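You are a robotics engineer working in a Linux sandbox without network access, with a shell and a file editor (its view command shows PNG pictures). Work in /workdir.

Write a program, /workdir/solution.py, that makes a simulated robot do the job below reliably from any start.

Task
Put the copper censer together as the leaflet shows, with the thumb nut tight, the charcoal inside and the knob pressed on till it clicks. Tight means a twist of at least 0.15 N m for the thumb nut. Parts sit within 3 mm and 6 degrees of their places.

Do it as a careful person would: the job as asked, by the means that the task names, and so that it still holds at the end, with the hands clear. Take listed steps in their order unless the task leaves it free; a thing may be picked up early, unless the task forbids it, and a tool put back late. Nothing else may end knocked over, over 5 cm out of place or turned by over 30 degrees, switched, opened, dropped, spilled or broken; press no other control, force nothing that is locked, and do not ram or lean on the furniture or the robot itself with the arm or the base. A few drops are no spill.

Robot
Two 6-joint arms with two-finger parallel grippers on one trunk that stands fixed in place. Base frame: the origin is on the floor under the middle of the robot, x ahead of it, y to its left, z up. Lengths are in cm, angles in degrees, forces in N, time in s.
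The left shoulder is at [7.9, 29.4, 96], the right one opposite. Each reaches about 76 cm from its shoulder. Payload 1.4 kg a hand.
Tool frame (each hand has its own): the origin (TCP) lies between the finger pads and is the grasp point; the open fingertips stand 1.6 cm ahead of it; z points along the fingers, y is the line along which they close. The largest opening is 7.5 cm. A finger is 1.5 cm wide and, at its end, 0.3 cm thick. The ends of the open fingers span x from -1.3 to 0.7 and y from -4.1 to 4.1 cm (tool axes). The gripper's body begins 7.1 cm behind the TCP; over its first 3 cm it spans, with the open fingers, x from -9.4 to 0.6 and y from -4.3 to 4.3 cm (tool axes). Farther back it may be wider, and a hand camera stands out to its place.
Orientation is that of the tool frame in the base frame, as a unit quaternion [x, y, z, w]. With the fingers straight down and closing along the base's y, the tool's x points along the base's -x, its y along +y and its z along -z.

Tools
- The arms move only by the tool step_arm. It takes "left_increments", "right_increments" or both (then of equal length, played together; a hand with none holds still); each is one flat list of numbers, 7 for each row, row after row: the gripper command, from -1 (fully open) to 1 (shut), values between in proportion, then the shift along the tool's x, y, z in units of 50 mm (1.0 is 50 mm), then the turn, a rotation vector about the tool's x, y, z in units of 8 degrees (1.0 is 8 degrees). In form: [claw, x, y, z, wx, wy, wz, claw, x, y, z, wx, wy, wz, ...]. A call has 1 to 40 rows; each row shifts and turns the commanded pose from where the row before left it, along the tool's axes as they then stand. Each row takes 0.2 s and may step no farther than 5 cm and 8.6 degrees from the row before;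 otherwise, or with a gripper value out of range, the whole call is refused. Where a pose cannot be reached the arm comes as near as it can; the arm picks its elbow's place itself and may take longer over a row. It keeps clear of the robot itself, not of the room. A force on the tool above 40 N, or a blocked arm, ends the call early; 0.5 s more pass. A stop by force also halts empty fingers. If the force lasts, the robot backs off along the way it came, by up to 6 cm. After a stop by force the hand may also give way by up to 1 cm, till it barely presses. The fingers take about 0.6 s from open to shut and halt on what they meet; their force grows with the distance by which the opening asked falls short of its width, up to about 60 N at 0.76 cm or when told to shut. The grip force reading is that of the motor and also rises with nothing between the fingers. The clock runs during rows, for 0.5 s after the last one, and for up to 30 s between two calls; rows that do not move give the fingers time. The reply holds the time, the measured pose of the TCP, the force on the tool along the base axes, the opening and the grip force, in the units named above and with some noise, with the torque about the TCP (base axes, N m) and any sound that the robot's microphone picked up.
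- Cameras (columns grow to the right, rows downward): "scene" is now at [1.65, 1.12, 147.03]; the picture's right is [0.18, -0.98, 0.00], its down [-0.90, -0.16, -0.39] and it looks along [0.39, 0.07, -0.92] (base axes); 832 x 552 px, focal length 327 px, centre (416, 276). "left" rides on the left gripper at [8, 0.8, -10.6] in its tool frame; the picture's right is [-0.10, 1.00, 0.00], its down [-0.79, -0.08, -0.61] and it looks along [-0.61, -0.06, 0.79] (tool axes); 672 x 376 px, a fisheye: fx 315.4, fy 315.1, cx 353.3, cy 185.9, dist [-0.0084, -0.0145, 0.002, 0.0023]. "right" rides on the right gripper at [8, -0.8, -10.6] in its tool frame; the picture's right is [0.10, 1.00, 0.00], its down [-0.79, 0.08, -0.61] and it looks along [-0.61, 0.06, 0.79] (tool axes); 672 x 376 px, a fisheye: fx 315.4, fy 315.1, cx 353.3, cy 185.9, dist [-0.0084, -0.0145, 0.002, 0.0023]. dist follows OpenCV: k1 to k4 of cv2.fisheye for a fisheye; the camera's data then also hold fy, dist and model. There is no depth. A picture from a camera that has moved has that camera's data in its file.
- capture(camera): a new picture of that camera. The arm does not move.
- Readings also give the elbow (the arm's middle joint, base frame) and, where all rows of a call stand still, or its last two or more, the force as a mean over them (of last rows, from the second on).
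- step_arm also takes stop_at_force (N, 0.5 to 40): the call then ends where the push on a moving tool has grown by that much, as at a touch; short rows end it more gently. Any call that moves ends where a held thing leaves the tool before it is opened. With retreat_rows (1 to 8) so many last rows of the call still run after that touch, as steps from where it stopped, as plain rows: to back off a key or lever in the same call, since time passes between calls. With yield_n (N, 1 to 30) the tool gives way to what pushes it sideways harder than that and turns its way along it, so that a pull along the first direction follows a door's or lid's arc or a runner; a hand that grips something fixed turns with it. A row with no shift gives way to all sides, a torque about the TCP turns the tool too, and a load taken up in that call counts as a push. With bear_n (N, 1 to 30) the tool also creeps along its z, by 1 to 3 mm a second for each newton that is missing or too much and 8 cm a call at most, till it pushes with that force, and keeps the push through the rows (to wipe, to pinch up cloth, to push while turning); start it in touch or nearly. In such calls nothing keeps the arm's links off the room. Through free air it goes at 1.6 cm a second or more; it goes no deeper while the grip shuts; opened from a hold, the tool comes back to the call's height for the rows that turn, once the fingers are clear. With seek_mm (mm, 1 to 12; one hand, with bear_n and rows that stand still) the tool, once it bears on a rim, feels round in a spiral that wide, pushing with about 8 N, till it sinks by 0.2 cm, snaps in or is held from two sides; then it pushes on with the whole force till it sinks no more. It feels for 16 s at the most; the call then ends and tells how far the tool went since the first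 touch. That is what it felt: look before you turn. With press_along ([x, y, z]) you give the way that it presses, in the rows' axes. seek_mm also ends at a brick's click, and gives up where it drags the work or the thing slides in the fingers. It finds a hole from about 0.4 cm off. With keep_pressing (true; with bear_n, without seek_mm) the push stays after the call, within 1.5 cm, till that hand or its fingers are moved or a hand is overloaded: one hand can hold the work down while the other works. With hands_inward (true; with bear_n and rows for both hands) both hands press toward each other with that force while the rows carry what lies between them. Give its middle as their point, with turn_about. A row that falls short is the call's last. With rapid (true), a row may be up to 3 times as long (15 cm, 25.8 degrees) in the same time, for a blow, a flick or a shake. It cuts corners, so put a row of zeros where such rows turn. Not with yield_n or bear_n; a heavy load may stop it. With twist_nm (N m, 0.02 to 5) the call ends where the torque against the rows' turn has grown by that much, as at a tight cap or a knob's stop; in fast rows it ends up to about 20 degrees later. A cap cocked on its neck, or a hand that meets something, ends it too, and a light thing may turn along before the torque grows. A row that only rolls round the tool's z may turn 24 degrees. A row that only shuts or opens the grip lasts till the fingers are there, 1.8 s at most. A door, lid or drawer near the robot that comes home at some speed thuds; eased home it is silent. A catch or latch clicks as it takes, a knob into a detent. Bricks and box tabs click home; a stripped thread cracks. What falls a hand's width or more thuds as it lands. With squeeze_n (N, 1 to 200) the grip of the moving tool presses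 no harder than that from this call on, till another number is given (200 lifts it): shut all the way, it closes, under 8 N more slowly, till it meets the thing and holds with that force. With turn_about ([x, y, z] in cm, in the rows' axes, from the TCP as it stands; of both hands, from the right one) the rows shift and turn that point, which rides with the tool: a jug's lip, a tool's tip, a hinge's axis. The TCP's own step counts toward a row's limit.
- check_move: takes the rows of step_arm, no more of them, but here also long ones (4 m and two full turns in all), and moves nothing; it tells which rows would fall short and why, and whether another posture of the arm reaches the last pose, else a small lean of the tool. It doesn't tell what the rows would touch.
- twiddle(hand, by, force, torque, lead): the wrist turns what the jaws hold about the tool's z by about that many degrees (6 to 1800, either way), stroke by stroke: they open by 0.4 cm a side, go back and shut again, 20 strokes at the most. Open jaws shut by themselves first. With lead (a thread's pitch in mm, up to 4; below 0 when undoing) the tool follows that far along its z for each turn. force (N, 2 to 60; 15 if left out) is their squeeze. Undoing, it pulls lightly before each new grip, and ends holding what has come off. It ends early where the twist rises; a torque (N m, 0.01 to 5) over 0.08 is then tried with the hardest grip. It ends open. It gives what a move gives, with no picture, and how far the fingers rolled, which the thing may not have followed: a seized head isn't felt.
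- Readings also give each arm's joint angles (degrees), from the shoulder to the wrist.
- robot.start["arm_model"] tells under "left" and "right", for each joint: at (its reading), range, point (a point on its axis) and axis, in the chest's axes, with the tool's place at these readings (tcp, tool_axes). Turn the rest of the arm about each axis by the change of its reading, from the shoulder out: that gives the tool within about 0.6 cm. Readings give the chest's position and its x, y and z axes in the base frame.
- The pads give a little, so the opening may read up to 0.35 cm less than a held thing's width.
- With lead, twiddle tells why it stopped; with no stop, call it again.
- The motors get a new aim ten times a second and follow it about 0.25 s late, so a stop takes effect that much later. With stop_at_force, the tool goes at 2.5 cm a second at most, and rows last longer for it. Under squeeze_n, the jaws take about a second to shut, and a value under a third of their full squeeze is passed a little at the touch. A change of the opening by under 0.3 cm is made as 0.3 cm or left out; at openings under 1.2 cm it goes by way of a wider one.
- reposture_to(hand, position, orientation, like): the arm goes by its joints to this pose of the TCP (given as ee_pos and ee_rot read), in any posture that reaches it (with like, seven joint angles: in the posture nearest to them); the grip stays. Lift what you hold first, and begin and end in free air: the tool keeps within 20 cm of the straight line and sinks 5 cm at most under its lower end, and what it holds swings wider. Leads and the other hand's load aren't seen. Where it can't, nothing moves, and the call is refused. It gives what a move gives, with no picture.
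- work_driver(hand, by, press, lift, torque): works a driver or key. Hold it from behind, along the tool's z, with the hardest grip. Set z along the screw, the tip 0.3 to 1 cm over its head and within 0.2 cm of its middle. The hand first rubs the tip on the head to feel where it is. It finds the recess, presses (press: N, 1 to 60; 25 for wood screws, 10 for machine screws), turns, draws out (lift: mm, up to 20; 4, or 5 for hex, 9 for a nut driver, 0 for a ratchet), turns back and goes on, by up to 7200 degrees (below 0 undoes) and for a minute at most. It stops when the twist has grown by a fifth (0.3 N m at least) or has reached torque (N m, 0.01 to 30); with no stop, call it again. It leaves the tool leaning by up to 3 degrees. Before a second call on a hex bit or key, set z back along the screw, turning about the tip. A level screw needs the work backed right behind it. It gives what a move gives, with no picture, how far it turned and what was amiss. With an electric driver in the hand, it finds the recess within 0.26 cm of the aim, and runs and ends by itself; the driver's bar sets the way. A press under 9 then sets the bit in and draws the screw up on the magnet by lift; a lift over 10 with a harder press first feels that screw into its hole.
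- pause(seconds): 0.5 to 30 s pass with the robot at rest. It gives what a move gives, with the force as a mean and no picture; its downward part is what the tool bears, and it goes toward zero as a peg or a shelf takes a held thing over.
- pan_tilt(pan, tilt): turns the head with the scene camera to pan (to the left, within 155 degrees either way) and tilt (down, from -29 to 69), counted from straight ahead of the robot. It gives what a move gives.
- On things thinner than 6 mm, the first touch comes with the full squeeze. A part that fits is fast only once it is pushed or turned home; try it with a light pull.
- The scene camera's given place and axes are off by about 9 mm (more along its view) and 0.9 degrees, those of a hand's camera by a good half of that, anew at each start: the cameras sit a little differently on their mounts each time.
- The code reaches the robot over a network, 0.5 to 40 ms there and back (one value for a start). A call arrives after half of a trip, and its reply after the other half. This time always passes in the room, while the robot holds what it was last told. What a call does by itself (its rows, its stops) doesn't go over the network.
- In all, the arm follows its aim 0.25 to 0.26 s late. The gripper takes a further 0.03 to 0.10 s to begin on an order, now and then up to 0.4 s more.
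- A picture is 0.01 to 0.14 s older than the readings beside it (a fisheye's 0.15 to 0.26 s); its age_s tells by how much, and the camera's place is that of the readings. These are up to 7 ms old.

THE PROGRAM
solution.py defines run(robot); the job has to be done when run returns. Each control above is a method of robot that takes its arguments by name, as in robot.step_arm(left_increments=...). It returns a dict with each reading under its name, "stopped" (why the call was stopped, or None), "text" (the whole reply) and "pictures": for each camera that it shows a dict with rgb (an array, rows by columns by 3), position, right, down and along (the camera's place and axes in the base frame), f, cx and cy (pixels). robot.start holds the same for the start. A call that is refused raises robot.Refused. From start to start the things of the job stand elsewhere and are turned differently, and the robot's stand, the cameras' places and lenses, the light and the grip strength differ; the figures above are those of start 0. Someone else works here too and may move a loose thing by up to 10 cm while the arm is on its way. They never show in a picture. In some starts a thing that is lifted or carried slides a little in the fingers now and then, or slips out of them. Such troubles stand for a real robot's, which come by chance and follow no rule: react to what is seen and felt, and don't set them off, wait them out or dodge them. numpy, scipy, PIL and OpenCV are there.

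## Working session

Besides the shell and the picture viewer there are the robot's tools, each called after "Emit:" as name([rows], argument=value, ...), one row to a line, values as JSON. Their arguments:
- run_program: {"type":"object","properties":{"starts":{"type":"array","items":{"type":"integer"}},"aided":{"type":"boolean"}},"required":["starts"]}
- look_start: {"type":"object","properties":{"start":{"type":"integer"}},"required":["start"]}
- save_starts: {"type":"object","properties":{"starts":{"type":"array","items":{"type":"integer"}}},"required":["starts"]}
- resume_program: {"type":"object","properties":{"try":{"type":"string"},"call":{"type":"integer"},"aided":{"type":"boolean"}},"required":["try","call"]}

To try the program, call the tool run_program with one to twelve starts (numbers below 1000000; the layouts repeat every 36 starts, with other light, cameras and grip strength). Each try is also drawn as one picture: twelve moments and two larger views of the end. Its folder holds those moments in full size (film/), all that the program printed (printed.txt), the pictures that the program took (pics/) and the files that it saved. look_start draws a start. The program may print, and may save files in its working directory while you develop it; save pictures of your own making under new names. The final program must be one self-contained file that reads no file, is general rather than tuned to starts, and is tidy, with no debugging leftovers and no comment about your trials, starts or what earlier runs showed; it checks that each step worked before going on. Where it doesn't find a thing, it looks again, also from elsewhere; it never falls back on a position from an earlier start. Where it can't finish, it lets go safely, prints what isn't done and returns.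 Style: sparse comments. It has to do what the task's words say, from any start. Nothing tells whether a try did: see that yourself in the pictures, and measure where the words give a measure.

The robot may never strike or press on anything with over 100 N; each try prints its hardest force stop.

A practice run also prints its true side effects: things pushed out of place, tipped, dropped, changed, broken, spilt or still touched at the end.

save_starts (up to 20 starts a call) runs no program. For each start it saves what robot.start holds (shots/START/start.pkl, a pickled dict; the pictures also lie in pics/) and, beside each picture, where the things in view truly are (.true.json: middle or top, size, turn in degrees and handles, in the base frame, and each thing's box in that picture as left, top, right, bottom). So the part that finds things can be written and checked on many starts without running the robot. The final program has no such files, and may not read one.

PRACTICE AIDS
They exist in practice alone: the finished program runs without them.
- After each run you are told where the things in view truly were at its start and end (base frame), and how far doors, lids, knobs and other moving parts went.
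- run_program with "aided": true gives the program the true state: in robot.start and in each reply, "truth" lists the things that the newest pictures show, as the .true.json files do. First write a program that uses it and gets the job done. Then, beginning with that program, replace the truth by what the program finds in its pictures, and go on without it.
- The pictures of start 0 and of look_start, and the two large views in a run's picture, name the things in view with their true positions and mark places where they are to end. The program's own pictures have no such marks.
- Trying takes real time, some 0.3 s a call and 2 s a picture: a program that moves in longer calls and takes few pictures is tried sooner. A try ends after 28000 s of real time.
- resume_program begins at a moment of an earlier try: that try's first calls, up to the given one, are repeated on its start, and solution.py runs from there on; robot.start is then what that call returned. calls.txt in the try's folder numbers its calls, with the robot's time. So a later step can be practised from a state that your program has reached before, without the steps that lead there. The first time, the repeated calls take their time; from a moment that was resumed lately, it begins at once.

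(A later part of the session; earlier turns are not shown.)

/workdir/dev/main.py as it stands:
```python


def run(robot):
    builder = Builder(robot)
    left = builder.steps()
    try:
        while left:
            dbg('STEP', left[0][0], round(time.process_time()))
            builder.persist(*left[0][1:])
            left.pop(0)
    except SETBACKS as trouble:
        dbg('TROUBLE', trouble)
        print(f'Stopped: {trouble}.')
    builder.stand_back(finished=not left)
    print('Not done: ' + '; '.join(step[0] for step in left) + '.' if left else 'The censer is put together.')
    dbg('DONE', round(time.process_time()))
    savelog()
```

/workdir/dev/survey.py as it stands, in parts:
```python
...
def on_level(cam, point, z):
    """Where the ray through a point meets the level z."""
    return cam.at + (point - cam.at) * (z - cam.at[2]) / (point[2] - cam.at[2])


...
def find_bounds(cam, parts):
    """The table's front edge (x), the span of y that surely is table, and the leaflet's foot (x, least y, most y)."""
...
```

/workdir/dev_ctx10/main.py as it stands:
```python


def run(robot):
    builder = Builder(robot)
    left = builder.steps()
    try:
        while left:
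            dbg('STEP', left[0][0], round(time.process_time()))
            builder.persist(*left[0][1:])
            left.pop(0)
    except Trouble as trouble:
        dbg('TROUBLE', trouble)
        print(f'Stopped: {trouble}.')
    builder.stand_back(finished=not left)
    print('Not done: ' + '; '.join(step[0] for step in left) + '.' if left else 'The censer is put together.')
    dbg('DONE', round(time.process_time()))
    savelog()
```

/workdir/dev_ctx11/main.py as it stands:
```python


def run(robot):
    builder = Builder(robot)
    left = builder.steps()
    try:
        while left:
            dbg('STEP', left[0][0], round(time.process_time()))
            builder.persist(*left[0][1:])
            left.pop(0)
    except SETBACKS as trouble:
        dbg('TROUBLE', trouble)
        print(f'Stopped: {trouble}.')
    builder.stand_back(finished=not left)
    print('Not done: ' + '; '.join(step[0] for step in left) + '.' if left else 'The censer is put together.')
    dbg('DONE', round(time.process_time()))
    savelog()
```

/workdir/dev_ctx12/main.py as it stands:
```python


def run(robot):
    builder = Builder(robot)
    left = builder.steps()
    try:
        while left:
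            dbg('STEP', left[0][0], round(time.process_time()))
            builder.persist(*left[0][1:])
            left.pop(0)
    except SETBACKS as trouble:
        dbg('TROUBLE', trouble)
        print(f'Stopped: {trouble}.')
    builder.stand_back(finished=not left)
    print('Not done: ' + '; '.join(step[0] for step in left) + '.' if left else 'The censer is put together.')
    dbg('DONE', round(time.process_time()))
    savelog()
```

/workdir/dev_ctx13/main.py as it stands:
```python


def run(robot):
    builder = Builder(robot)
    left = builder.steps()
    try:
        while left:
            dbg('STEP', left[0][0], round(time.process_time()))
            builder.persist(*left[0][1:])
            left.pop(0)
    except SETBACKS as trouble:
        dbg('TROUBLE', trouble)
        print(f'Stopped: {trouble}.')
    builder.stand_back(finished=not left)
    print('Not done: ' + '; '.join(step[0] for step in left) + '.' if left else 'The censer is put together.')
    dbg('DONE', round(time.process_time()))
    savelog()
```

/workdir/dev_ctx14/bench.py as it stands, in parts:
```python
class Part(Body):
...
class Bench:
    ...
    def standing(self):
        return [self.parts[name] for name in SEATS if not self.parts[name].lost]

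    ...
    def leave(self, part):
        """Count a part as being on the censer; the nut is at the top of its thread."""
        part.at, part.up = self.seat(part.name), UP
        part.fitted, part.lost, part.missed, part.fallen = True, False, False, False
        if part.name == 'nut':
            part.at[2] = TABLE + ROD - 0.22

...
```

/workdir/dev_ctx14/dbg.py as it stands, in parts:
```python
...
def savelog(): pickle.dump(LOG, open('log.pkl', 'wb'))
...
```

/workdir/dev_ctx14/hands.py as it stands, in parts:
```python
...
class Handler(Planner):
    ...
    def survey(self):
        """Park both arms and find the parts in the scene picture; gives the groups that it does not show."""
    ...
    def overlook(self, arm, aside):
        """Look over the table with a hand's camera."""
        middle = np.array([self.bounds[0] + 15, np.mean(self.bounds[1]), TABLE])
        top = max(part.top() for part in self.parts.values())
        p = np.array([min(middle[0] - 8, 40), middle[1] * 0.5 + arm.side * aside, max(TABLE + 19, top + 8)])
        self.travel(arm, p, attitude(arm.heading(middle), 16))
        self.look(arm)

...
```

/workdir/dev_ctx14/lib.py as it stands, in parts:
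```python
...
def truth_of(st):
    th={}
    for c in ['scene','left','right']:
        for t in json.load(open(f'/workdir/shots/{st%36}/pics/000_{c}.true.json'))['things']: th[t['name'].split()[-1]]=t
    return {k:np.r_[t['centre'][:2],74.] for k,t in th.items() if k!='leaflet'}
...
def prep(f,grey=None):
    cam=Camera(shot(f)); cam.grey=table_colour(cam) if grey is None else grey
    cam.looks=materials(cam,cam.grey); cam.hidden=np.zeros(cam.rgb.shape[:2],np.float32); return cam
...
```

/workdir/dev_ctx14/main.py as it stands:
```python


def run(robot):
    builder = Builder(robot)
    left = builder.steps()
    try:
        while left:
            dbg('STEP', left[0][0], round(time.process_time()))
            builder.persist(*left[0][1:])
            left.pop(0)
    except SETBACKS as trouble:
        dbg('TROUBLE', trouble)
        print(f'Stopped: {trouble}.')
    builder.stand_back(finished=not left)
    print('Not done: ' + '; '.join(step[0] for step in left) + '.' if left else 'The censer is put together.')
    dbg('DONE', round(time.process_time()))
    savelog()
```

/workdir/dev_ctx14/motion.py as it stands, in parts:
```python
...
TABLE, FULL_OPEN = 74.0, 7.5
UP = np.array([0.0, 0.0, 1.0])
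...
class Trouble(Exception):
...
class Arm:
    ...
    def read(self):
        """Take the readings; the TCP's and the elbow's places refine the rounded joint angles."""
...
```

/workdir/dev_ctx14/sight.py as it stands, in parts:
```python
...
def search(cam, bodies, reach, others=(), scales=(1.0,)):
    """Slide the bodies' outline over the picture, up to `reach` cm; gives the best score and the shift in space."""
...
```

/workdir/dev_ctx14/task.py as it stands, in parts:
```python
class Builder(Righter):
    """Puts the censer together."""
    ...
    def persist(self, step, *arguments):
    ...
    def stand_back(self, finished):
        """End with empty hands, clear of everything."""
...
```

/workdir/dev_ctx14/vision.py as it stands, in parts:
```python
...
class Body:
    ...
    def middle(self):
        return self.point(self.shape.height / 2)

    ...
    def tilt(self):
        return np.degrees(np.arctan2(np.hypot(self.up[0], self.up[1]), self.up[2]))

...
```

```bash
cd /workdir; cat dev/right.py; cat runs/052_start365/printed.txt
```

```text
# The range of the hand's lean near the table; the tilts at which a part can be put down, with cost and tolerance.
LEANS = (-38, 46)
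STAGES = {0: (0, 15), 90: (100, 6), 180: (200, 6)}
BOSS_STAGES = {98: (100, 9), 180: (200, 6)}


def best_stage(lean, stages):
    """For a grasp at this lean to a part's axis: the cost and the tilt of the best way to put the part down."""
    options = [(np.inf, 0)]
    for rest, (cost, tolerance) in stages.items():
        for off in range(-tolerance, tolerance + 1, 3):
            options += [(cost + 25 * (off / tolerance) ** 2 + 0.01 * (lean + tilt - 4) ** 2, tilt)
                        for tilt in (off + rest, off - rest) if LEANS[0] <= lean + tilt <= LEANS[1]]
    return min(options)


def fit_lies(cam, part, others):
    """Fit each way in which the part can rest to a picture; gives scores and bodies, the best first."""
    fits = []
    for yaw, tilt in lies(part):
        body = resting(part.shape, part.middle(), yaw, tilt)
        score, shift = search(cam, [body], 3.5, others, (0.93, 1.0, 1.07))
        if score and score > 0.25:
            body = resting(part.shape, on_level(cam, body.middle() + shift, body.middle()[2]), yaw, tilt)
            seen, share = fit_body(cam, body, others, (0.5, 0.5, 0.3), (1, 1, 15), (12, 10, 8, 6, 4, 3, 2, 2))
            score = share * (1 + 0.3 * inner_edges(cam, seen) + 0.03 * seen.up[:2] @ part.up[:2])
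            place = on_level(cam, seen.middle(), body.middle()[2])
            fits.append((score, resting(part.shape, place, seen.heading(), tilt)))
    return sorted(fits, key=lambda fit: -fit[0])


def on_rod(body, seat):
    """Tell whether a body is on the rod, at its seat or a little above."""
    *aside, above = body.at - seat
    return np.hypot(*aside) < 0.75 * body.shape.radius and -0.5 < above < 1.2 and body.tilt() < 12


def fit_any_way(cam, part, seat):
    """The same as fit_lies for a part that is on the rod, or else propped at any tilt on or against the censer."""
    starts, fits = [(1.0, Body(part.shape, seat))], []
    for yaw, tilt in [(0, 0), (0, 180)] + [(yaw, tilt) for tilt in range(30, 151, 30) for yaw in range(0, 360, 30)]:
        up = tipping(yaw, tilt) @ UP
        body = Body(part.shape, part.middle() - up * part.shape.height / 2, up)
        score, shift = search(cam, [body], 6.0, (), (0.8, 0.9, 1.0, 1.1, 1.2))
        starts.append((score or 0, body.moved(np.eye(3), shift)))
    for _, body in sorted(starts, key=lambda start: -start[0])[:20]:
        seen, share = fit_body(cam, body, (), 1.5, 20, (12, 10, 8, 6, 4, 3, 2, 2))
        fits.append((share * (1 + 0.3 * inner_edges(cam, seen)) * (1 + 0.5 * on_rod(seen, seat)), seen))
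    return sorted(fits, key=lambda fit: -fit[0])


def settled(cam, body, floor):
    """A body that is nearly upright, or nearly rests on the level `floor`, made exactly so."""
    up = UP if body.tilt() < 6 else body.up
    level = floor + body.shape.depth(up) + up[2] * body.shape.height / 2
    middle = on_level(cam, body.middle(), level) if abs(level - body.middle()[2]) < 1.0 else body.middle()
    return Body(body.shape, middle - up * body.shape.height / 2, up)


def room_inside(p, R, balls, bowl):
    """The hand's least gap to the wall of a bowl that it reaches into."""
    c = p + balls[:, :3] @ R.T - bowl.at
    return (np.maximum(RIM + 0.1 - np.hypot(c[:, 0], c[:, 1]), c[:, 2] - bowl.shape.height) - balls[:, 3]).min()


class Righter(Handler):
    """Stands fallen parts up again. The hand leans too little for more than a quarter turn at a time."""

    def presume(self, part):
        """Count a lost part as being in its place on the censer, till the next trouble."""
        self.leave(part)
        self.presumed.append(part)

    def inspect(self, part):
        """Look from near by how a fallen part lies."""
        arm = min(self.arms, key=lambda arm: np.linalg.norm(part.at[:2] - arm.base)
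                  - 15 * (np.linalg.norm(arm.p - part.at) < 12))
        twists = np.roll([0, 25, -25], self.retries // 2)
        ways = [attitude(arm.heading(part.at) + twist, 16) for twist in twists]
        back, over = max(part.shape.radius - 3, 0), np.r_[part.middle()[:2], part.top()]
        poses = [self.within_reach(arm, over + UP * up + back * R[:, 0], R) for up in (5, 8, 12, 18) for R in ways]
        clear = [pose for pose in poses if room(*pose, hand_balls(FULL_OPEN), self.standing(), self.bounds[2]) > 1.5]
        arm.claw = -1.0
        self.travel(arm, *(clear or poses[::-1])[0])
        self.look(arm, ignored=part)
        seat, bowl = self.seat(part.name), self.parts['bowl']
        propped = part.name in ON_ROD and np.linalg.norm((over - seat)[:2]) < SHAPES['foot'].radius + part.shape.radius
        fits = fit_any_way(arm.view, part, seat) if propped else fit_lies(arm.view, part, self.others(part))
        dbg('   LIES', part.name, ' '.join(f'{s:.2f}:{b.tilt():.0f}/{b.heading():.0f}' for s, b in fits[:5]), TRUTH.get(part.name, {}).get('tilt'))
        if not fits or fits[0][0] < 0.4:
            part.missed = True
            raise Trouble(f'the {NAMES[part.name]} is not where it was')
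        part.at, part.up, part.doubt, part.missed = fits[0][1].at, fits[0][1].up, 0.5, False
        if not on_rod(part, seat):
            body = settled(arm.view, part, bowl.at[2] + BOWL_FLOOR if within(part, bowl) else TABLE)
            part.at, part.up = body.at, body.up
        dbg('   LIES AT', part.at, part.middle() - TRUTH[part.name]['centre'] if part.name in TRUTH else '')

    def turning_grasps(self, part, others):
        """The clear grasps of a tipped part, each with its cost and with the tilt at which it is to be put down."""
        holds, grasps = [(0, lean, STAGES) for lean in range(-178, 180, 4)], []
        bowls = [other for other in others if other.name == 'bowl' and within(part, other)]
        others = [other for other in others if other not in bowls]
        if part.name == 'bowl':
            holds = [(0, lean, BOSS_STAGES) for _, lean, _ in holds if abs(lean) > 135]
            holds += [(side, lean, STAGES) for side in (1, -1) for lean in range(10, 41, 6)]
        for side, lean, stages in holds:
            (cost, tilt), balls = best_stage(lean, stages), hand_balls(opening_for(part, side))
            for yaw in range(0, 360, 15):
                p, R = taking_pose(part, yaw, lean, side)
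                pitch, bank = np.degrees(np.arcsin(-R[2, :2].clip(-1, 1)))
                if R[2, 2] < -0.6 and LEANS[0] - 0.5 < pitch < LEANS[1] + 0.5 and abs(bank) < (40 if side else 16):
                    gap = room(p + UP * [[0], [5]], R, balls, others, self.bounds[2]).min()
                    gap = min([gap] + [room_inside(p, R, balls, bowl) for bowl in bowls])
                    if gap > 0.3:
                        strain = 0.01 * (pitch - 4) ** 2 + (0.02 if side else 0.1) * bank ** 2 + 20 * max(1.5 - gap, 0)
                        grasps.append((cost + strain, lean, side, yaw, tilt))
        return grasps

    def turning_route(self, part):
        """The move that brings a tipped part nearest to upright, or at least to where it can be turned; or None."""
        ways = [part]
        if part.name in REVERSIBLE:
            ways.append(Part(part.name, part.point(part.shape.height)))
            ways[1].up = -part.up
        grasps = [(*grasp, way.at, way.up) for way in ways for grasp in self.turning_grasps(way, self.others(part))]
        grasps, places = sorted(grasps, key=lambda grasp: grasp[0]), {}
        most = np.inf if part.at[2] - part.shape.depth(part.up) > TABLE + 1 else part.tilt() - 45
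        for thinking_ahead in (True, False):
            for cost, lean, side, yaw, tilt, part.at, part.up in grasps:
                leans = (lean + tilt,)
                if thinking_ahead and abs(tilt) > 45:
                    leans = (lean + tilt, 20 * np.sign(tilt)) if part.name == 'bowl' and abs(tilt) < 135 else LEANS
                elif not thinking_ahead and abs(tilt) > most:
                    continue
                for arm in sorted(self.arms, key=lambda arm: np.linalg.norm(part.at[:2] - arm.base)):
                    if places.get((arm, leans, side), True) and arm.reaches(*taking_pose(part, yaw, lean, side), 4.0):
                        place = places[arm, leans, side] = self.free_place(arm, part, leans, side)
                        if place:
                            return Route(cost, arm, lean, side, yaw, place[1], place[0], tilt)
        return None

    def set_upright(self, part):
        for _ in range(6):
            self.inspect(part)
            if on_rod(part, self.seat(part.name)):
                self.presume(part)
                return
            if part.tilt() < 1 and part.at[2] < TABLE + 0.1:
                part.fallen = False
                return
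            route = self.turning_route(part)
            if not route:
                break
            self.shift_part(part, route)
        raise Trouble(f'the {NAMES[part.name]} has fallen over and cannot be stood up')
Looking again: the bowl slipped out of the fingers.
Looking again: the right arm has no clear way to [ 33. -27.  87.].
Looking again: the right arm has no clear way to [ 33. -27.  87.].
Looking again: the right arm has no clear way to [ 33. -27.  87.].
Looking again: the right arm has no clear way to [ 33. -27.  87.].
Looking again: the charcoal is not where it was.
Looking again: the charcoal is not where it was.
Looking again: the charcoal is not where it was.
Looking again: the charcoal is not where it was.
Stopped: the charcoal is not where it was.
Not done: put the bowl on the rod; screw the thumb nut on tight; stand the fire pan in the bowl; lay the charcoal on the pan; put the lid on; press the knob on.
```

```bash
cd /workdir; grep -n "pan_tilt" runs/052_start365/calls.txt | head; grep -n "pan_tilt" runs/052_start364/calls.txt | head -4; cat dev/dbg.py | head -60; cat > dev/t68.py <<'EOF'
exec(open('/workdir/dev/lib.py').read())
for st in (364,365):
    d=f'/workdir/runs/052_start{st}'
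    f=sorted(f for f in glob.glob(d+'/pics/*_scene.png') if '/000_' not in f)[0]
    cam=prep(f); T=truth_of(st); parts=[Part(n,a) for n,a in T.items()]
    sh=[search(cam,[p],3.0) for p in parts]
    sh=np.median([on_level(cam,p.middle()+s,p.middle()[2])-p.middle() for p,(sc,s) in zip(parts,sh) if sc and sc>.6],0)
    cam.at=cam.at-sh; print(st,-sh,find_bounds(cam,parts))
EOF
python3 dev/t68.py
```

```text
3:3 11.5 s pan_tilt
178:178 292.2 s pan_tilt
180:180 301.2 s pan_tilt
197:197 349.4 s pan_tilt
199:199 352.8 s pan_tilt
216:216 399.6 s pan_tilt
218:218 403.1 s pan_tilt
235:235 451.0 s pan_tilt
237:237 455.0 s pan_tilt
254:254 504.0 s pan_tilt
3:3 12.2 s pan_tilt
200:200 319.5 s pan_tilt
202:202 321.0 s pan_tilt
217:217 381.6 s pan_tilt

import pickle, time
np.set_printoptions(precision=2, suppress=True, linewidth=200)
LOG = []
TRUTH = {}
_call = Link.call
def _logged(self, control, **k):
    r = _call(self, control, **k)
    LOG.append(dict(n=len(LOG)+1, control=control, args=k, reply={a: b for a, b in r.items() if a != 'pictures'},
                    arms={a.name: dict(q=a.q.copy(), aim=a.aim.copy(), p=a.p.copy(), R=a.R.copy(), w=a.width, sag=a.sag.copy()) for a in self.arms}))
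    extra = {a: b for a, b in r.items() if a not in self.robot.start and a not in ('taken', 'truth', 'pictures', 'text', 'stopped') and 'allow a turn' not in a and 'mean force' not in a and a != 'stops so far' and not a.startswith('stopped in')}
    if r.get('stopped') or extra: dbg('  !', control, r.get('stopped'), extra)
    if r.get('truth'):
        TRUTH.clear(); TRUTH.update(truth(r))
    return r
Link.call = _logged
def savelog(): pickle.dump(LOG, open('log.pkl', 'wb'))
def truth(r): return {t['name'].split()[-1]: t for t in r['truth']}
_F = open('dbg.txt', 'w')
def dbg(*a): print(len(LOG), *a, file=_F, flush=True)
def true_at(n): t = TRUTH[n]; return np.r_[t['centre'][:2], t['foot_top_z'][0]]
def dbg_look(bench, arm, cam, seen):
    bodies = list(seen) + ([arm.held()] if arm.load else [])
    LOG[-1]['look'] = dict(at=cam.at, R=cam.R, grey=arm.grey, p=arm.p, Rt=arm.R, w=arm.width, load=arm.load and arm.load.name,
        bodies={q.name: (q.at.copy(), q.up.copy()) for q in bench.standing()}, held=arm.load and (arm.held().at, arm.held().up), seen=[q.name for q in seen])
    msg = ''
    if arm.load and arm.load.name in TRUTH:
        n = arm.load.name; b = arm.held(); t = TRUTH[n]
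        e = b.point(b.shape.height/2) - t['centre']
        msg = f"held {n} at {b.at} up {np.degrees(b.up[:2])} tilt {np.degrees(np.arccos(min(b.up[2],1))):.1f}/{t['tilt']} err {e}"
        if n != 'foot' and 'foot' in TRUTH: msg += f" rel-foot est {b.at[:2]-bench.parts['foot'].at[:2]} err {e[:2]-(bench.parts['foot'].at-true_at('foot'))[:2]}"
    dbg('LOOK', arm.name, 'p', arm.p, 'shift', arm.shift, 'twist', np.degrees(arm.twist), ' '.join(f"{q.name}{(q.at-true_at(q.name))[:2]}" if q.name in TRUTH else q.name for q in seen), msg)
    im = (255*(cam.rgb/255)**.75).astype(np.uint8); im = cv2.resize(im, None, fx=2, fy=2, interpolation=cv2.INTER_CUBIC)
    allb = bench.standing() + bodies[len(seen):]
    for b in allb:
        if unit(b.at-cam.at) @ cam.R[:, 2] < .4: continue
        col = (255, 0, 255) if b not in bench.standing() else (0, 255, 255) if b in seen else (255, 0, 0)
        for u in b.outline(cam, [o for o in allb if o is not b], 4)[1]:
            cv2.circle(im, tuple(int(v*16) for v in u*2+.5), 14, col, -1, cv2.LINE_AA, 4)
    cv2.imwrite(f'look{len(LOG):03d}.jpg', im[::-1, ::-1, ::-1], [cv2.IMWRITE_JPEG_QUALITY, 88])
def tell(n, base):
    if n not in TRUTH or base not in TRUTH: return ''
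    t, b = TRUTH[n], TRUTH[base]
    return f"TRUE {n} off {np.subtract(t['centre'][:2], b['centre'][:2]).round(2)} z {t['centre'][2] - SHAPES[n].height / 2 - TABLE - SEATS[n]:.2f} tilt {t['tilt']} rel {(t['yaw'] - b['yaw']) % 360:.0f} base yaw {b['yaw']:.0f}"
364 [ 1.3  0.7 -0. ] (np.float64(32.5), (np.float64(-31.07), np.float64(35.84)), (np.float64(63.5), np.float64(-21.25), np.float64(22.75)))
365 [-0.67 -0.6  -0.  ] (np.float64(32.5), (np.float64(-34.34), np.float64(27.74)), (np.float64(62.5), np.float64(-30.25), np.float64(13.75)))
```

```bash
cd /workdir; cat > dev/x4.py <<'EOF'

CASE = 364
def run(robot):
    try:
        B = Builder(robot)
        fitted, shift, bounds, steps = {
            364: (('stem', 'dish', 'bowl'), (1.3, .7, 0), (32.5, (-31.07, 35.84), (63.5, -21.25, 22.75)), slice(5, 6)),
            365: (('stem', 'dish'), (-.67, -.6, 0), (32.5, (-34.34, 27.74), (62.5, -30.25, 13.75)), slice(4, 5))}[CASE]
        for n in fitted:
            B.leave(B.parts[n]); B.parts[n].lost = True
        B.scene_shift, B.bounds = np.array(shift), bounds
        if CASE == 365:
            B.parts['disc'].lost = False; B.parts['disc'].at = np.array([100., 0, TABLE])
        B.survey()
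        for part in B.standing():
            part.fallen = part.name == {364: 'nut', 365: 'bowl'}[CASE]
            if not part.fallen and not part.fitted and part.tilt() > 1:
                part.at, part.up = np.r_[part.middle()[:2], TABLE], UP
        for arm in B.arms: B.overlook(arm, 9)
        first = [True]
        def step(f, *a):
            if first and first.pop(): raise Trouble('begin')
            f(*a)
        for s in B.steps()[steps]: B.persist(step, *s[1:])
        B.stand_back(True); print('ok')
    finally: savelog()
EOF
./build.sh main.py x4.py
```

```text
(no output)
```

Emit:
resume_program(try="052_start364", call=199)

```text
start 364: the program ran to its end; ended at 809 s after 201 calls; force stops 0; side effects: none; picture: runs/054_start364/film.png
truly, at the start (base frame, cm): onyx censer foot middle [54.3, 2.7, 78.7], turned 172.0 degrees; turned stem middle [38.9, 24.7, 76.0], turned 72.0 degrees; brass ash dish middle [42.4, 13.0, 74.6], turned -45.0 degrees; copper bowl middle [52.1, 31.0, 76.5], turned -42.0 degrees; iron fire pan middle [36.9, -12.9, 75.6], turned -149.0 degrees; charcoal disc middle [37.8, 2.9, 74.6], turned -87.0 degrees; pierced lid middle [48.9, -14.8, 77.2], turned 85.0 degrees; thumb nut middle [58.0, -29.7, 74.7], turned 32.0 degrees; wooden knob middle [51.3, 13.8, 75.2], turned -55.0 degrees; leaflet middle [72.7, 0.0, 87.3], turned -88.0 degrees
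truly, at the end (base frame, cm): onyx censer foot middle [39.7, 2.1, 78.7], turned -65.0 degrees; turned stem middle [39.8, 2.1, 78.4], turned 168.0 degrees; brass ash dish middle [39.8, 2.1, 81.0], turned 71.0 degrees; copper bowl middle [39.7, 2.1, 83.2], turned 51.0 degrees; iron fire pan middle [36.9, -12.9, 75.6], turned -149.0 degrees; charcoal disc middle [38.1, -23.2, 74.6], turned -122.0 degrees; pierced lid middle [48.9, -14.8, 77.2], turned 85.0 degrees; thumb nut middle [39.7, 2.1, 83.2], turned 118.0 degrees; wooden knob middle [51.3, 13.8, 75.2], turned -55.0 degrees
Looking again: begin.
ok
```

```bash
cd /workdir; grep -v "search\|^[0-9]* *fit\|still" runs/054_start364/dbg.txt | cut -c1-170 | head -30; sed -i 's/^CASE = 364/CASE = 365/' dev/x4.py; ./build.sh main.py x4.py
```

```text
2 found foot 0.94 [40.02  2.01 74.  ] 0 
2 found lid 0.98 [ 49.61 -14.49  74.  ] 0 
2 found pan 1.0 [ 37.67 -12.86  74.  ] 0 
2 found disc 1.0 [ 39.2  -23.33  74.  ] 0 
2 found nut 0.88 [ 64.99 -25.22  75.37] 90 
2 found knob 0.97 [50.27 13.13 75.23] 90 
2 travel left [39.5  10.19 93.63] z 93.63 margin 5.3 28
3    at [ 0.05  0.07 -0.27] [-0.21  0.41  0.02] sag [ 0.21 -0.22 -0.11  0.16  0.    0.11]
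5 LOOK left p [39.59 10.39 93.3 ] shift [ 0.02  0.14 -0.05] twist [-0.67 -0.77  2.8 ] foot stem dish bowl pan lid knob 
5 travel left [ 20.  50. 100.] z 93.30278870493937 margin 3.7 21
6    at [-0.06 -0.05  0.16] [0.61 0.16 0.38] sag [-0.01  0.12 -0.17  0.15 -0.46  0.11]
6 travel right [39.5  -7.81 93.63] z 93.63 margin 4.7 29
7    at [-0.29  0.3  -0.43] [ 0.51  1.3  -0.83] sag [-0.07 -0.48  0.05 -0.1   0.   -0.85]
10 LOOK right p [39.79 -7.29 93.17] shift [ 0.51  0.06 -0.06] twist [-0.06  0.91 -1.94] foot stem dish bowl nut lid 
10 RETRY begin
14 travel right [ 20. -50. 100.] z 93.22045271481154 margin 3.8 23
15    at [-0.99  0.51  0.01] [-0.04  1.51 -0.36] sag [ 0.21  0.48 -0.65 -0.91  0.   -0.59]
17 travel right [ 64.92 -25.81  81.74] z 81.74000000000001 margin 1.3 32
18    at [-0.3   0.26 -1.23] [0.23 0.46 0.04] sag [ 0.06  0.09 -1.83  0.37  0.08 -0.79]
20 LOOK right p [ 64.65 -25.53  80.53] shift [ 0.51  0.06 -0.06] twist [-0.06  0.91 -1.94]  
20    LIES nut 1.36:0/-180 0.80:180/123 0.58:90/25 0.50:90/10 0.45:90/-154 None
20    LIES AT [ 65.33 -26.31  74.  ] 
20 PICK nut (30, 0, np.float64(43.55004175402831), np.float64(3.8125342938650126), array([ 55.37, -26.7 ,  74.  ]), 0) right
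20 travel right [ 64.97 -26.65  80.55] z 80.53102268196511 margin 0.8 6
21    at [-0.29 -0.15 -0.67] [-0.32  0.16 -0.46] sag [ 0.07  0.18 -2.66  1.08 -0.15 -0.89]
23 LOOK right p [ 64.67 -26.64  80.05] shift [0.5  0.18 0.11] twist [-0.3   0.16 -1.37] nut lid 
23    leaning 31.5
27 LOOK right p [ 64.68 -27.09  77.27] shift [0.51 0.17 0.05] twist [-0.32  0.18 -1.39] nut lid 
30 LOOK right p [ 65.1  -26.75  76.01] shift [0.52 0.12 0.01] twist [-0.91  0.56 -1.02] nut lid 
30    miss [ 0.1  -0.21  0.06]
```

Emit:
resume_program(try="052_start365", call=177, aided=true)

```text
start 365: the program crashed; ended at 1030 s after 263 calls; force stops 0; side effects: censer coal on the floor; picture: runs/055_start365/film.png
truly, at the start (base frame, cm): onyx censer foot middle [52.0, -3.7, 78.7], turned -25.0 degrees; turned stem middle [53.7, 12.3, 76.0], turned 73.0 degrees; brass ash dish middle [37.8, 16.8, 74.6], turned 8.0 degrees; copper bowl middle [57.0, 22.9, 76.5], turned -151.0 degrees; iron fire pan middle [56.6, -31.0, 75.6], turned 55.0 degrees; charcoal disc middle [40.7, -32.7, 74.6], turned -111.0 degrees; pierced lid middle [46.1, -21.3, 77.2], turned -88.0 degrees; thumb nut middle [35.4, -3.4, 74.7], turned -102.0 degrees; wooden knob middle [36.0, 8.6, 75.2], turned -144.0 degrees; leaflet middle [72.0, -8.4, 87.3], turned -90.0 degrees
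truly, at the end (base frame, cm): onyx censer foot middle [40.5, -4.5, 78.7], turned -19.0 degrees; turned stem middle [40.5, -4.6, 78.4], turned 48.0 degrees; brass ash dish middle [40.5, -4.5, 81.0], turned -17.0 degrees; copper bowl middle [53.4, -9.2, 76.5], turned 102.0 degrees; iron fire pan middle [56.6, -31.0, 75.6], turned 55.0 degrees; pierced lid middle [46.6, -21.9, 77.2], turned -89.0 degrees; thumb nut middle [34.7, -25.9, 74.7], turned -129.0 degrees; wooden knob middle [36.0, 8.6, 75.2], turned -144.0 degrees
Looking again: begin.
Looking again: the right arm has no clear way to [ 33. -27.  87.].
Looking again: the charcoal is not where it was.
Looking again: the charcoal is not where it was.
Looking again: the charcoal is not where it was.
Looking again: the charcoal is not where it was.
Looking again: the charcoal is not where it was.
Looking again: the charcoal is not where it was.
Looking again: the charcoal is not where it was.
Traceback (most recent call last):
  File "solution.py", line 2288, in run
    for s in B.steps()[steps]: B.persist(step, *s[1:])
                               ~~~~~~~~~^^^^^^^^^^^^^^
  File "solution.py", line 2165, in persist
    self.recover()
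    ~~~~~~~~~~~~^^
  File "solution.py", line 2157, in recover
    self.set_upright(part)
    ~~~~~~~~~~~~~~~~^^^^^^
  File "solution.py", line 1777, in set_upright
    self.inspect(part)
    ~~~~~~~~~~~~^^^^^^
  File "solution.py", line 1724, in inspect
    raise Trouble(f'the {NAMES[part.name]} is not where it was')
<run_path>.Trouble: the charcoal is not where it was
```

```bash
cd /workdir; cp final_v3.py solution.py; grep -v "search\|^[0-9]* *fit\|still" runs/055_start365/dbg.txt | cut -c1-200 | head -90
```

```text
2 found foot 0.97 [40.6  -4.72 74.  ] 0 [ 0.1  -0.22]
2 found lid 0.96 [ 46.95 -21.94  74.  ] 0 [ 0.35 -0.04]
2 found bowl 1.0 [ 35.09 -30.7   75.13] 43 [ 0.22 -0.75]
2 found pan 1.0 [ 57.34 -30.93  74.  ] 0 [0.74 0.07]
2 found nut 0.61 [ 34.53 -25.98  75.37] 90 [0.17 0.52]
2 found knob 1.0 [35.97  8.46 74.  ] 0 [-0.03 -0.14]
4 travel left [39.5   7.35 93.  ] z 93.0 margin 5.3 29
5    at [ 0.61  0.59 -0.72] [ 0.61 -0.3   1.09] sag [ 0.62 -0.5  -0.44  0.87 -0.49 -0.01]
7 LOOK left p [40.06  8.32 92.12] shift [-0.05  0.38 -0.14] twist [ 1.62 -1.4  -1.56] foot[-0.04 -0.3 ] stem[-0.04 -0.2 ] dish[-0.04 -0.3 ] nut[ 0.44 -0.27] lid[ 0.33 -0.05] 
7 travel left [ 20.  50. 100.] z 92.11728191911487 margin 6.6 22
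8    at [-0.32 -0.24  0.15] [ 0.92 -0.55  0.65] sag [ 0.76  0.76 -1.23  1.16 -0.64 -0.29]
8 travel right [ 39.5  -10.65  93.  ] z 93.0 margin 4.0 29
9    at [-0.11 -0.02 -0.3 ] [0.25 0.54 1.48] sag [ 0.12 -0.14 -0.26  0.14  0.    1.02]
11 LOOK right p [39.4  -9.85 93.5 ] shift [-0.02  0.8   0.78] twist [-5.85  0.85 -2.5 ] foot[ 0.04 -0.33] stem[ 0.04 -0.23] dish[ 0.04 -0.33] pan[ 0.64 -0.25] lid[ 0.34 -0.34] knob[-0.24 -0.49] 
11 RETRY begin
15 travel right [ 20. -50. 100.] z 93.52134386672775 margin 6.5 22
16    at [-0.13 -0.28  0.19] [-0.59  0.53 -3.08] sag [ 0.16 -0.27  0.18 -0.04  0.   -0.89]
20 travel left [39.5  12.35 93.  ] z 93.0 margin 5.0 27
21    at [ 0.09  0.05 -0.67] [ 0.6   0.78 -0.11] sag [ 0.8  -0.11 -1.08  1.19 -0.71 -0.14]
23 LOOK left p [39.58 12.3  92.4 ] shift [-0.09  0.3  -0.09] twist [ 1.67 -1.52 -1.46] foot[ 0.07 -0.31] stem[ 0.07 -0.21] dish[ 0.07 -0.31] knob[-0.23 -0.41] 
23 travel left [ 20.  50. 100.] z 92.3963305984777 margin 6.5 21
24    at [-0.   -0.41  0.44] [ 0.72 -0.75  0.33] sag [ 0.49  0.99 -1.31  1.03 -0.74 -0.71]
24 travel right [ 39.5  -15.65  93.  ] z 93.0 margin 5.0 26
25    at [-0.01 -0.17 -0.33] [-0.6  -0.1   1.07] sag [ 0.13 -0.35 -0.23  0.32 -0.21 -0.08]
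27 LOOK right p [ 39.69 -16.02  92.52] shift [0.15 0.57 0.61] twist [-5.97  1.   -2.22] foot[-0.04 -0.13] stem[-0.04 -0.03] dish[-0.04 -0.13] pan[ 0.51 -0.1 ] lid[ 0.23 -0.17] knob[-0.32 -0.23] 
27 found disc 0.8 [52.68 31.66 75.64] 90 
27 travel right [ 31.85 -29.81  86.55] z 86.54651098213343 margin 2.2 13
28    at [ 0.21 -0.18  0.18] [-0.23 -0.6  -0.25] sag [ 0.3  -0.14 -0.13  0.44 -0.35 -0.05]
30 LOOK right p [ 32.11 -30.41  86.65] shift [0.17 0.16 0.54] twist [-6.39  0.46 -1.97] foot[0.01 0.26] stem[0.01 0.36] dish[0.01 0.26] pan[0.31 0.1 ] lid[0.08 0.16] knob[-0.08  0.26] 
30    LIES bowl 1.70:43/-2 1.68:43/-2 1.66:43/-3 0.59:43/92 0.54:43/-84 43
30    LIES AT [ 35.1  -29.07  75.13] [ 0.01  0.09 -0.06]
30 PICK bowl (16, -1, 135, np.float64(23.486413767991316), array([ 50.84, -10.5 ,  74.  ]), 0) right
30 RETRY the right arm has no clear way to [ 33. -27.  87.]
34 travel right [ 20. -50. 100.] z 86.6683332423629 margin 0.4 14
35    at [-0.45 -0.06 -0.06] [-0.37  1.17 -0.16] sag [ 0.39 -0.05 -0.31  0.28 -0.35 -0.05]
39 travel left [39.5  12.35 93.  ] z 93.0 margin 5.2 27
40    at [ 0.38  0.04 -0.74] [ 0.79  0.92 -0.38] sag [ 0.63 -0.44 -0.49  0.79 -0.81 -0.26]
42 LOOK left p [39.98 12.59 92.29] shift [-0.02  0.52 -0.07] twist [ 1.81 -1.55 -1.73] foot[ 0.06 -0.05] stem[0.06 0.05] dish[ 0.06 -0.05] knob[-0.18 -0.14] 
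42 travel left [ 20.  50. 100.] z 92.29430263125143 margin 6.5 21
43    at [-0.1  -0.28  0.21] [ 0.55 -0.52  0.19] sag [ 0.53  0.45 -0.89  0.83 -0.81 -0.5 ]
43 travel right [ 39.5  -15.65  93.  ] z 93.0 margin 5.4 26
44    at [ 0.01  0.11 -0.18] [-0.1   0.18  0.45] sag [ 0.28 -0.31 -0.24  0.32 -0.31  0.15]
46 LOOK right p [ 39.44 -15.21  92.75] shift [0.09 0.48 0.46] twist [-6.31  0.93 -2.04] foot[ 0.   -0.27] stem[ 0.   -0.17] dish[ 0.   -0.27] pan[ 0.43 -0.18] lid[ 0.21 -0.26] knob[-0.2 -0.3] 
46 found disc 0.79 [52.72 31.5  75.64] 90 
46 travel right [ 31.78 -28.31  86.55] z 86.54651098213343 margin 2.2 13
47    at [ 0.47 -0.07  0.24] [-0.04 -0.53 -0.19] sag [ 0.39 -0.48  0.39  0.23 -0.35  0.14]
49 LOOK right p [ 32.27 -28.6   86.77] shift [0.09 0.25 0.46] twist [-6.46  0.56 -1.69] foot[0.2  0.18] stem[0.2  0.28] dish[0.2  0.18] pan[ 0.3  -0.07] lid[0.13 0.05] 
49    LIES bowl 1.70:43/-3 1.69:43/-4 1.69:43/-4 0.68:43/-43 0.49:43/39 43
49    LIES AT [ 35.08 -29.15  75.13] [-0.01  0.05 -0.06]
49 PICK bowl (22, -1, 120, np.float64(23.179793160791487), array([53.84, -9.5 , 74.  ]), 0) right
49 travel right [ 32.83 -28.24  86.72] z 86.71535002111176 margin 0.1 45
51    at [-0.12  0.09 -0.1 ] [0.17 0.01 0.26] sag [ 0.39 -0.42  0.22  0.33 -0.25  0.2 ]
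53 LOOK right p [ 32.7  -28.07  87.31] shift [0.05 0.31 1.16] twist [-6.54 -0.19 -1.42] foot[0.15 0.2 ] stem[0.15 0.3 ] dish[0.15 0.2 ] bowl[ 1.87 -0.24] lid[0.19 0.05] 
56 LOOK right p [ 34.03 -27.75  83.89] shift [0.05 0.34 1.2 ] twist [-6.52 -0.37 -1.22] foot[0.24 0.29] stem[0.24 0.39] dish[0.24 0.29] bowl[ 1.77 -0.36] lid[ 0.17 -0.12] 
59 LOOK right p [ 34.91 -27.38  81.65] shift [0.04 0.32 1.24] twist [-6.44 -0.32 -1.33] foot[0.14 0.18] stem[0.14 0.28] dish[0.14 0.18] bowl[ 1.73 -0.47] lid[ 0.11 -0.22] knob[0.08 0.26] 
59    miss [-0.04 -0.01  0.11]
59    miss [-0.04 -0.01  0.11]
60    width 0.48 moved [-0.36 -0.05 -0.18]
61    lift [-0.28 -0.01 -0.05] [ 0.54 -0.84  0.12 -0.56 -0.1   0.17]
63    hold 0.03 0.2 [-0.26  0.23 -0.07] [ 2.57 -1.07 -1.2 ]
63    hold again 0.51 [ 0.19  0.63 -0.82] [ 0.68 -4.37 -1.07]
63 LOOK right p [ 34.3  -27.43  83.3 ] shift [0.04 0.32 1.21] twist [-6.27 -0.07 -1.4 ] foot[0.14 0.12] stem[0.14 0.22] dish[0.14 0.12] lid[ 0.15 -0.14] held bowl at [ 34.77 -29.63  77.06] up [-38.48 
63 travel right [ 55.34 -13.55  81.02] z 89.0220856883027 margin 1.0 47
65    at [-0.06 -0.04 -0.2 ] [-0.96 -0.11 -0.09] sag [ 0.54 -0.87 -0.03 -0.46 -0.65  0.17]
67    hold 0.1 0.12 [-0.12  0.1  -0.01] [ 1.17 -0.14 -0.49]
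67    hold again 0.62 [ 0.07  1.07 -0.46] [ 1.67 -8.18 -1.84]
67 LOOK right p [ 55.36 -13.6   80.09] shift [0.11 0.3  0.5 ] twist [-5.96  0.8  -1.63] foot[0.02 0.1 ] stem[0.02 0.2 ] dish[0.02 0.1 ] pan[ 0.22 -0.01] held bowl at [53.28 -8.89 75.52] up [ 1.07 -6.5
68    lower [-0.    0.21  0.01]
70    hold 0.66 0.69 [ 0.02  0.01 -0.03] [-0.09 -0.3   0.01]
70    hold again 0.71 [ 0.05 -0.08 -0.07] [-0.15  0.07  0.06]
70 LOOK right p [ 55.84 -13.38  79.14] shift [0.06 0.32 0.48] twist [-5.95  0.78 -1.46] pan[ 0.44 -0.11] held bowl at [53.81 -9.27 74.01] up [-0.06  0.21] tilt 0.2/0 err [ 0.31 -0.06 -0.01] rel-foot e
73       dip -0.7136796831814678 aim-q -2.5972081628033905 sag -0.1858907734209826 play 1.62237371542052
74       dip -0.3329715762210981 aim-q -3.0257397305210176 sag -0.1858907734209826 play 1.628252068449117
75       dip 0.25298258057547685 aim-q -2.9063402332244337 sag -0.1858907734209826 play 1.6336169733726362
76    lift [ 0.07  0.01 -0.5 ] [ 0.54 -0.71  0.7  -0.6  -0.59  0.15]
76 travel right [51.96 -9.25 83.45] z 83.6629715299821 margin 0.9 13
77    at [-0.39  0.21 -0.16] [0.11 0.46 0.27] sag [ 0.37 -0.46 -0.   -0.6  -0.43  0.1 ]
79 LOOK right p [51.46 -8.86 83.06] shift [-0.05  0.49  0.24] twist [-6.06  1.55 -1.48] foot[ 0.32 -0.2 ] stem[ 0.32 -0.1 ] dish[ 0.32 -0.2 ] pan[ 0.48 -0.44] lid[ 0.31 -0.26] 
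79    LIES bowl 1.22:0/-180 0.28:43/-25 0.26:43/-53 0.24:43/-87 0.22:43/-7 0
79    LIES AT [53.74 -9.41 74.  ] [ 0.34 -0.21 -0.02]
79 travel right [ 20. -50. 100.] z 85.0642289538441 margin 2.0 21
80    at [ 0.4  -0.27  0.46] [-1.28 -1.47  0.21] sag [ 0.33  0.01  0.29 -0.06 -0.04  0.1 ]
80 travel left [52.08 31.5  82.28] z 82.28 margin 3.2 25
81    at [ 0.2   0.43 -0.4 ] [-0.06  0.55 -0.18] sag [ 0.92 -0.47  0.1   0.32 -0.65 -0.  ]
83 LOOK left p [52.36 32.05 82.01] shift [0.04 0.66 0.05] twist [ 1.14 -2.34 -1.95] foot[ 0.29 -0.52] stem[ 0.29 -0.42] dish[ 0.29 -0.52] 
83    LIES disc 0.40:90/1 0.39:90/91 0.35:0/-180 0.32:90/118 0.31:90/70 None
83    LIES AT [52.04 33.68 75.64] 
83 PICK disc (-46, 0, 0, np.float64(78.37363338257187), array([46.64, 25.3 , 74.  ]), 9) left
83 travel left [50.05 33.66 82.3 ] z 82.01076384087084 margin 1.7 18
84    at [-0.1   0.19 -0.12] [0.61 0.11 0.01] sag [ 0.95 -0.5   0.01  0.4  -0.83  0.2 ]
```

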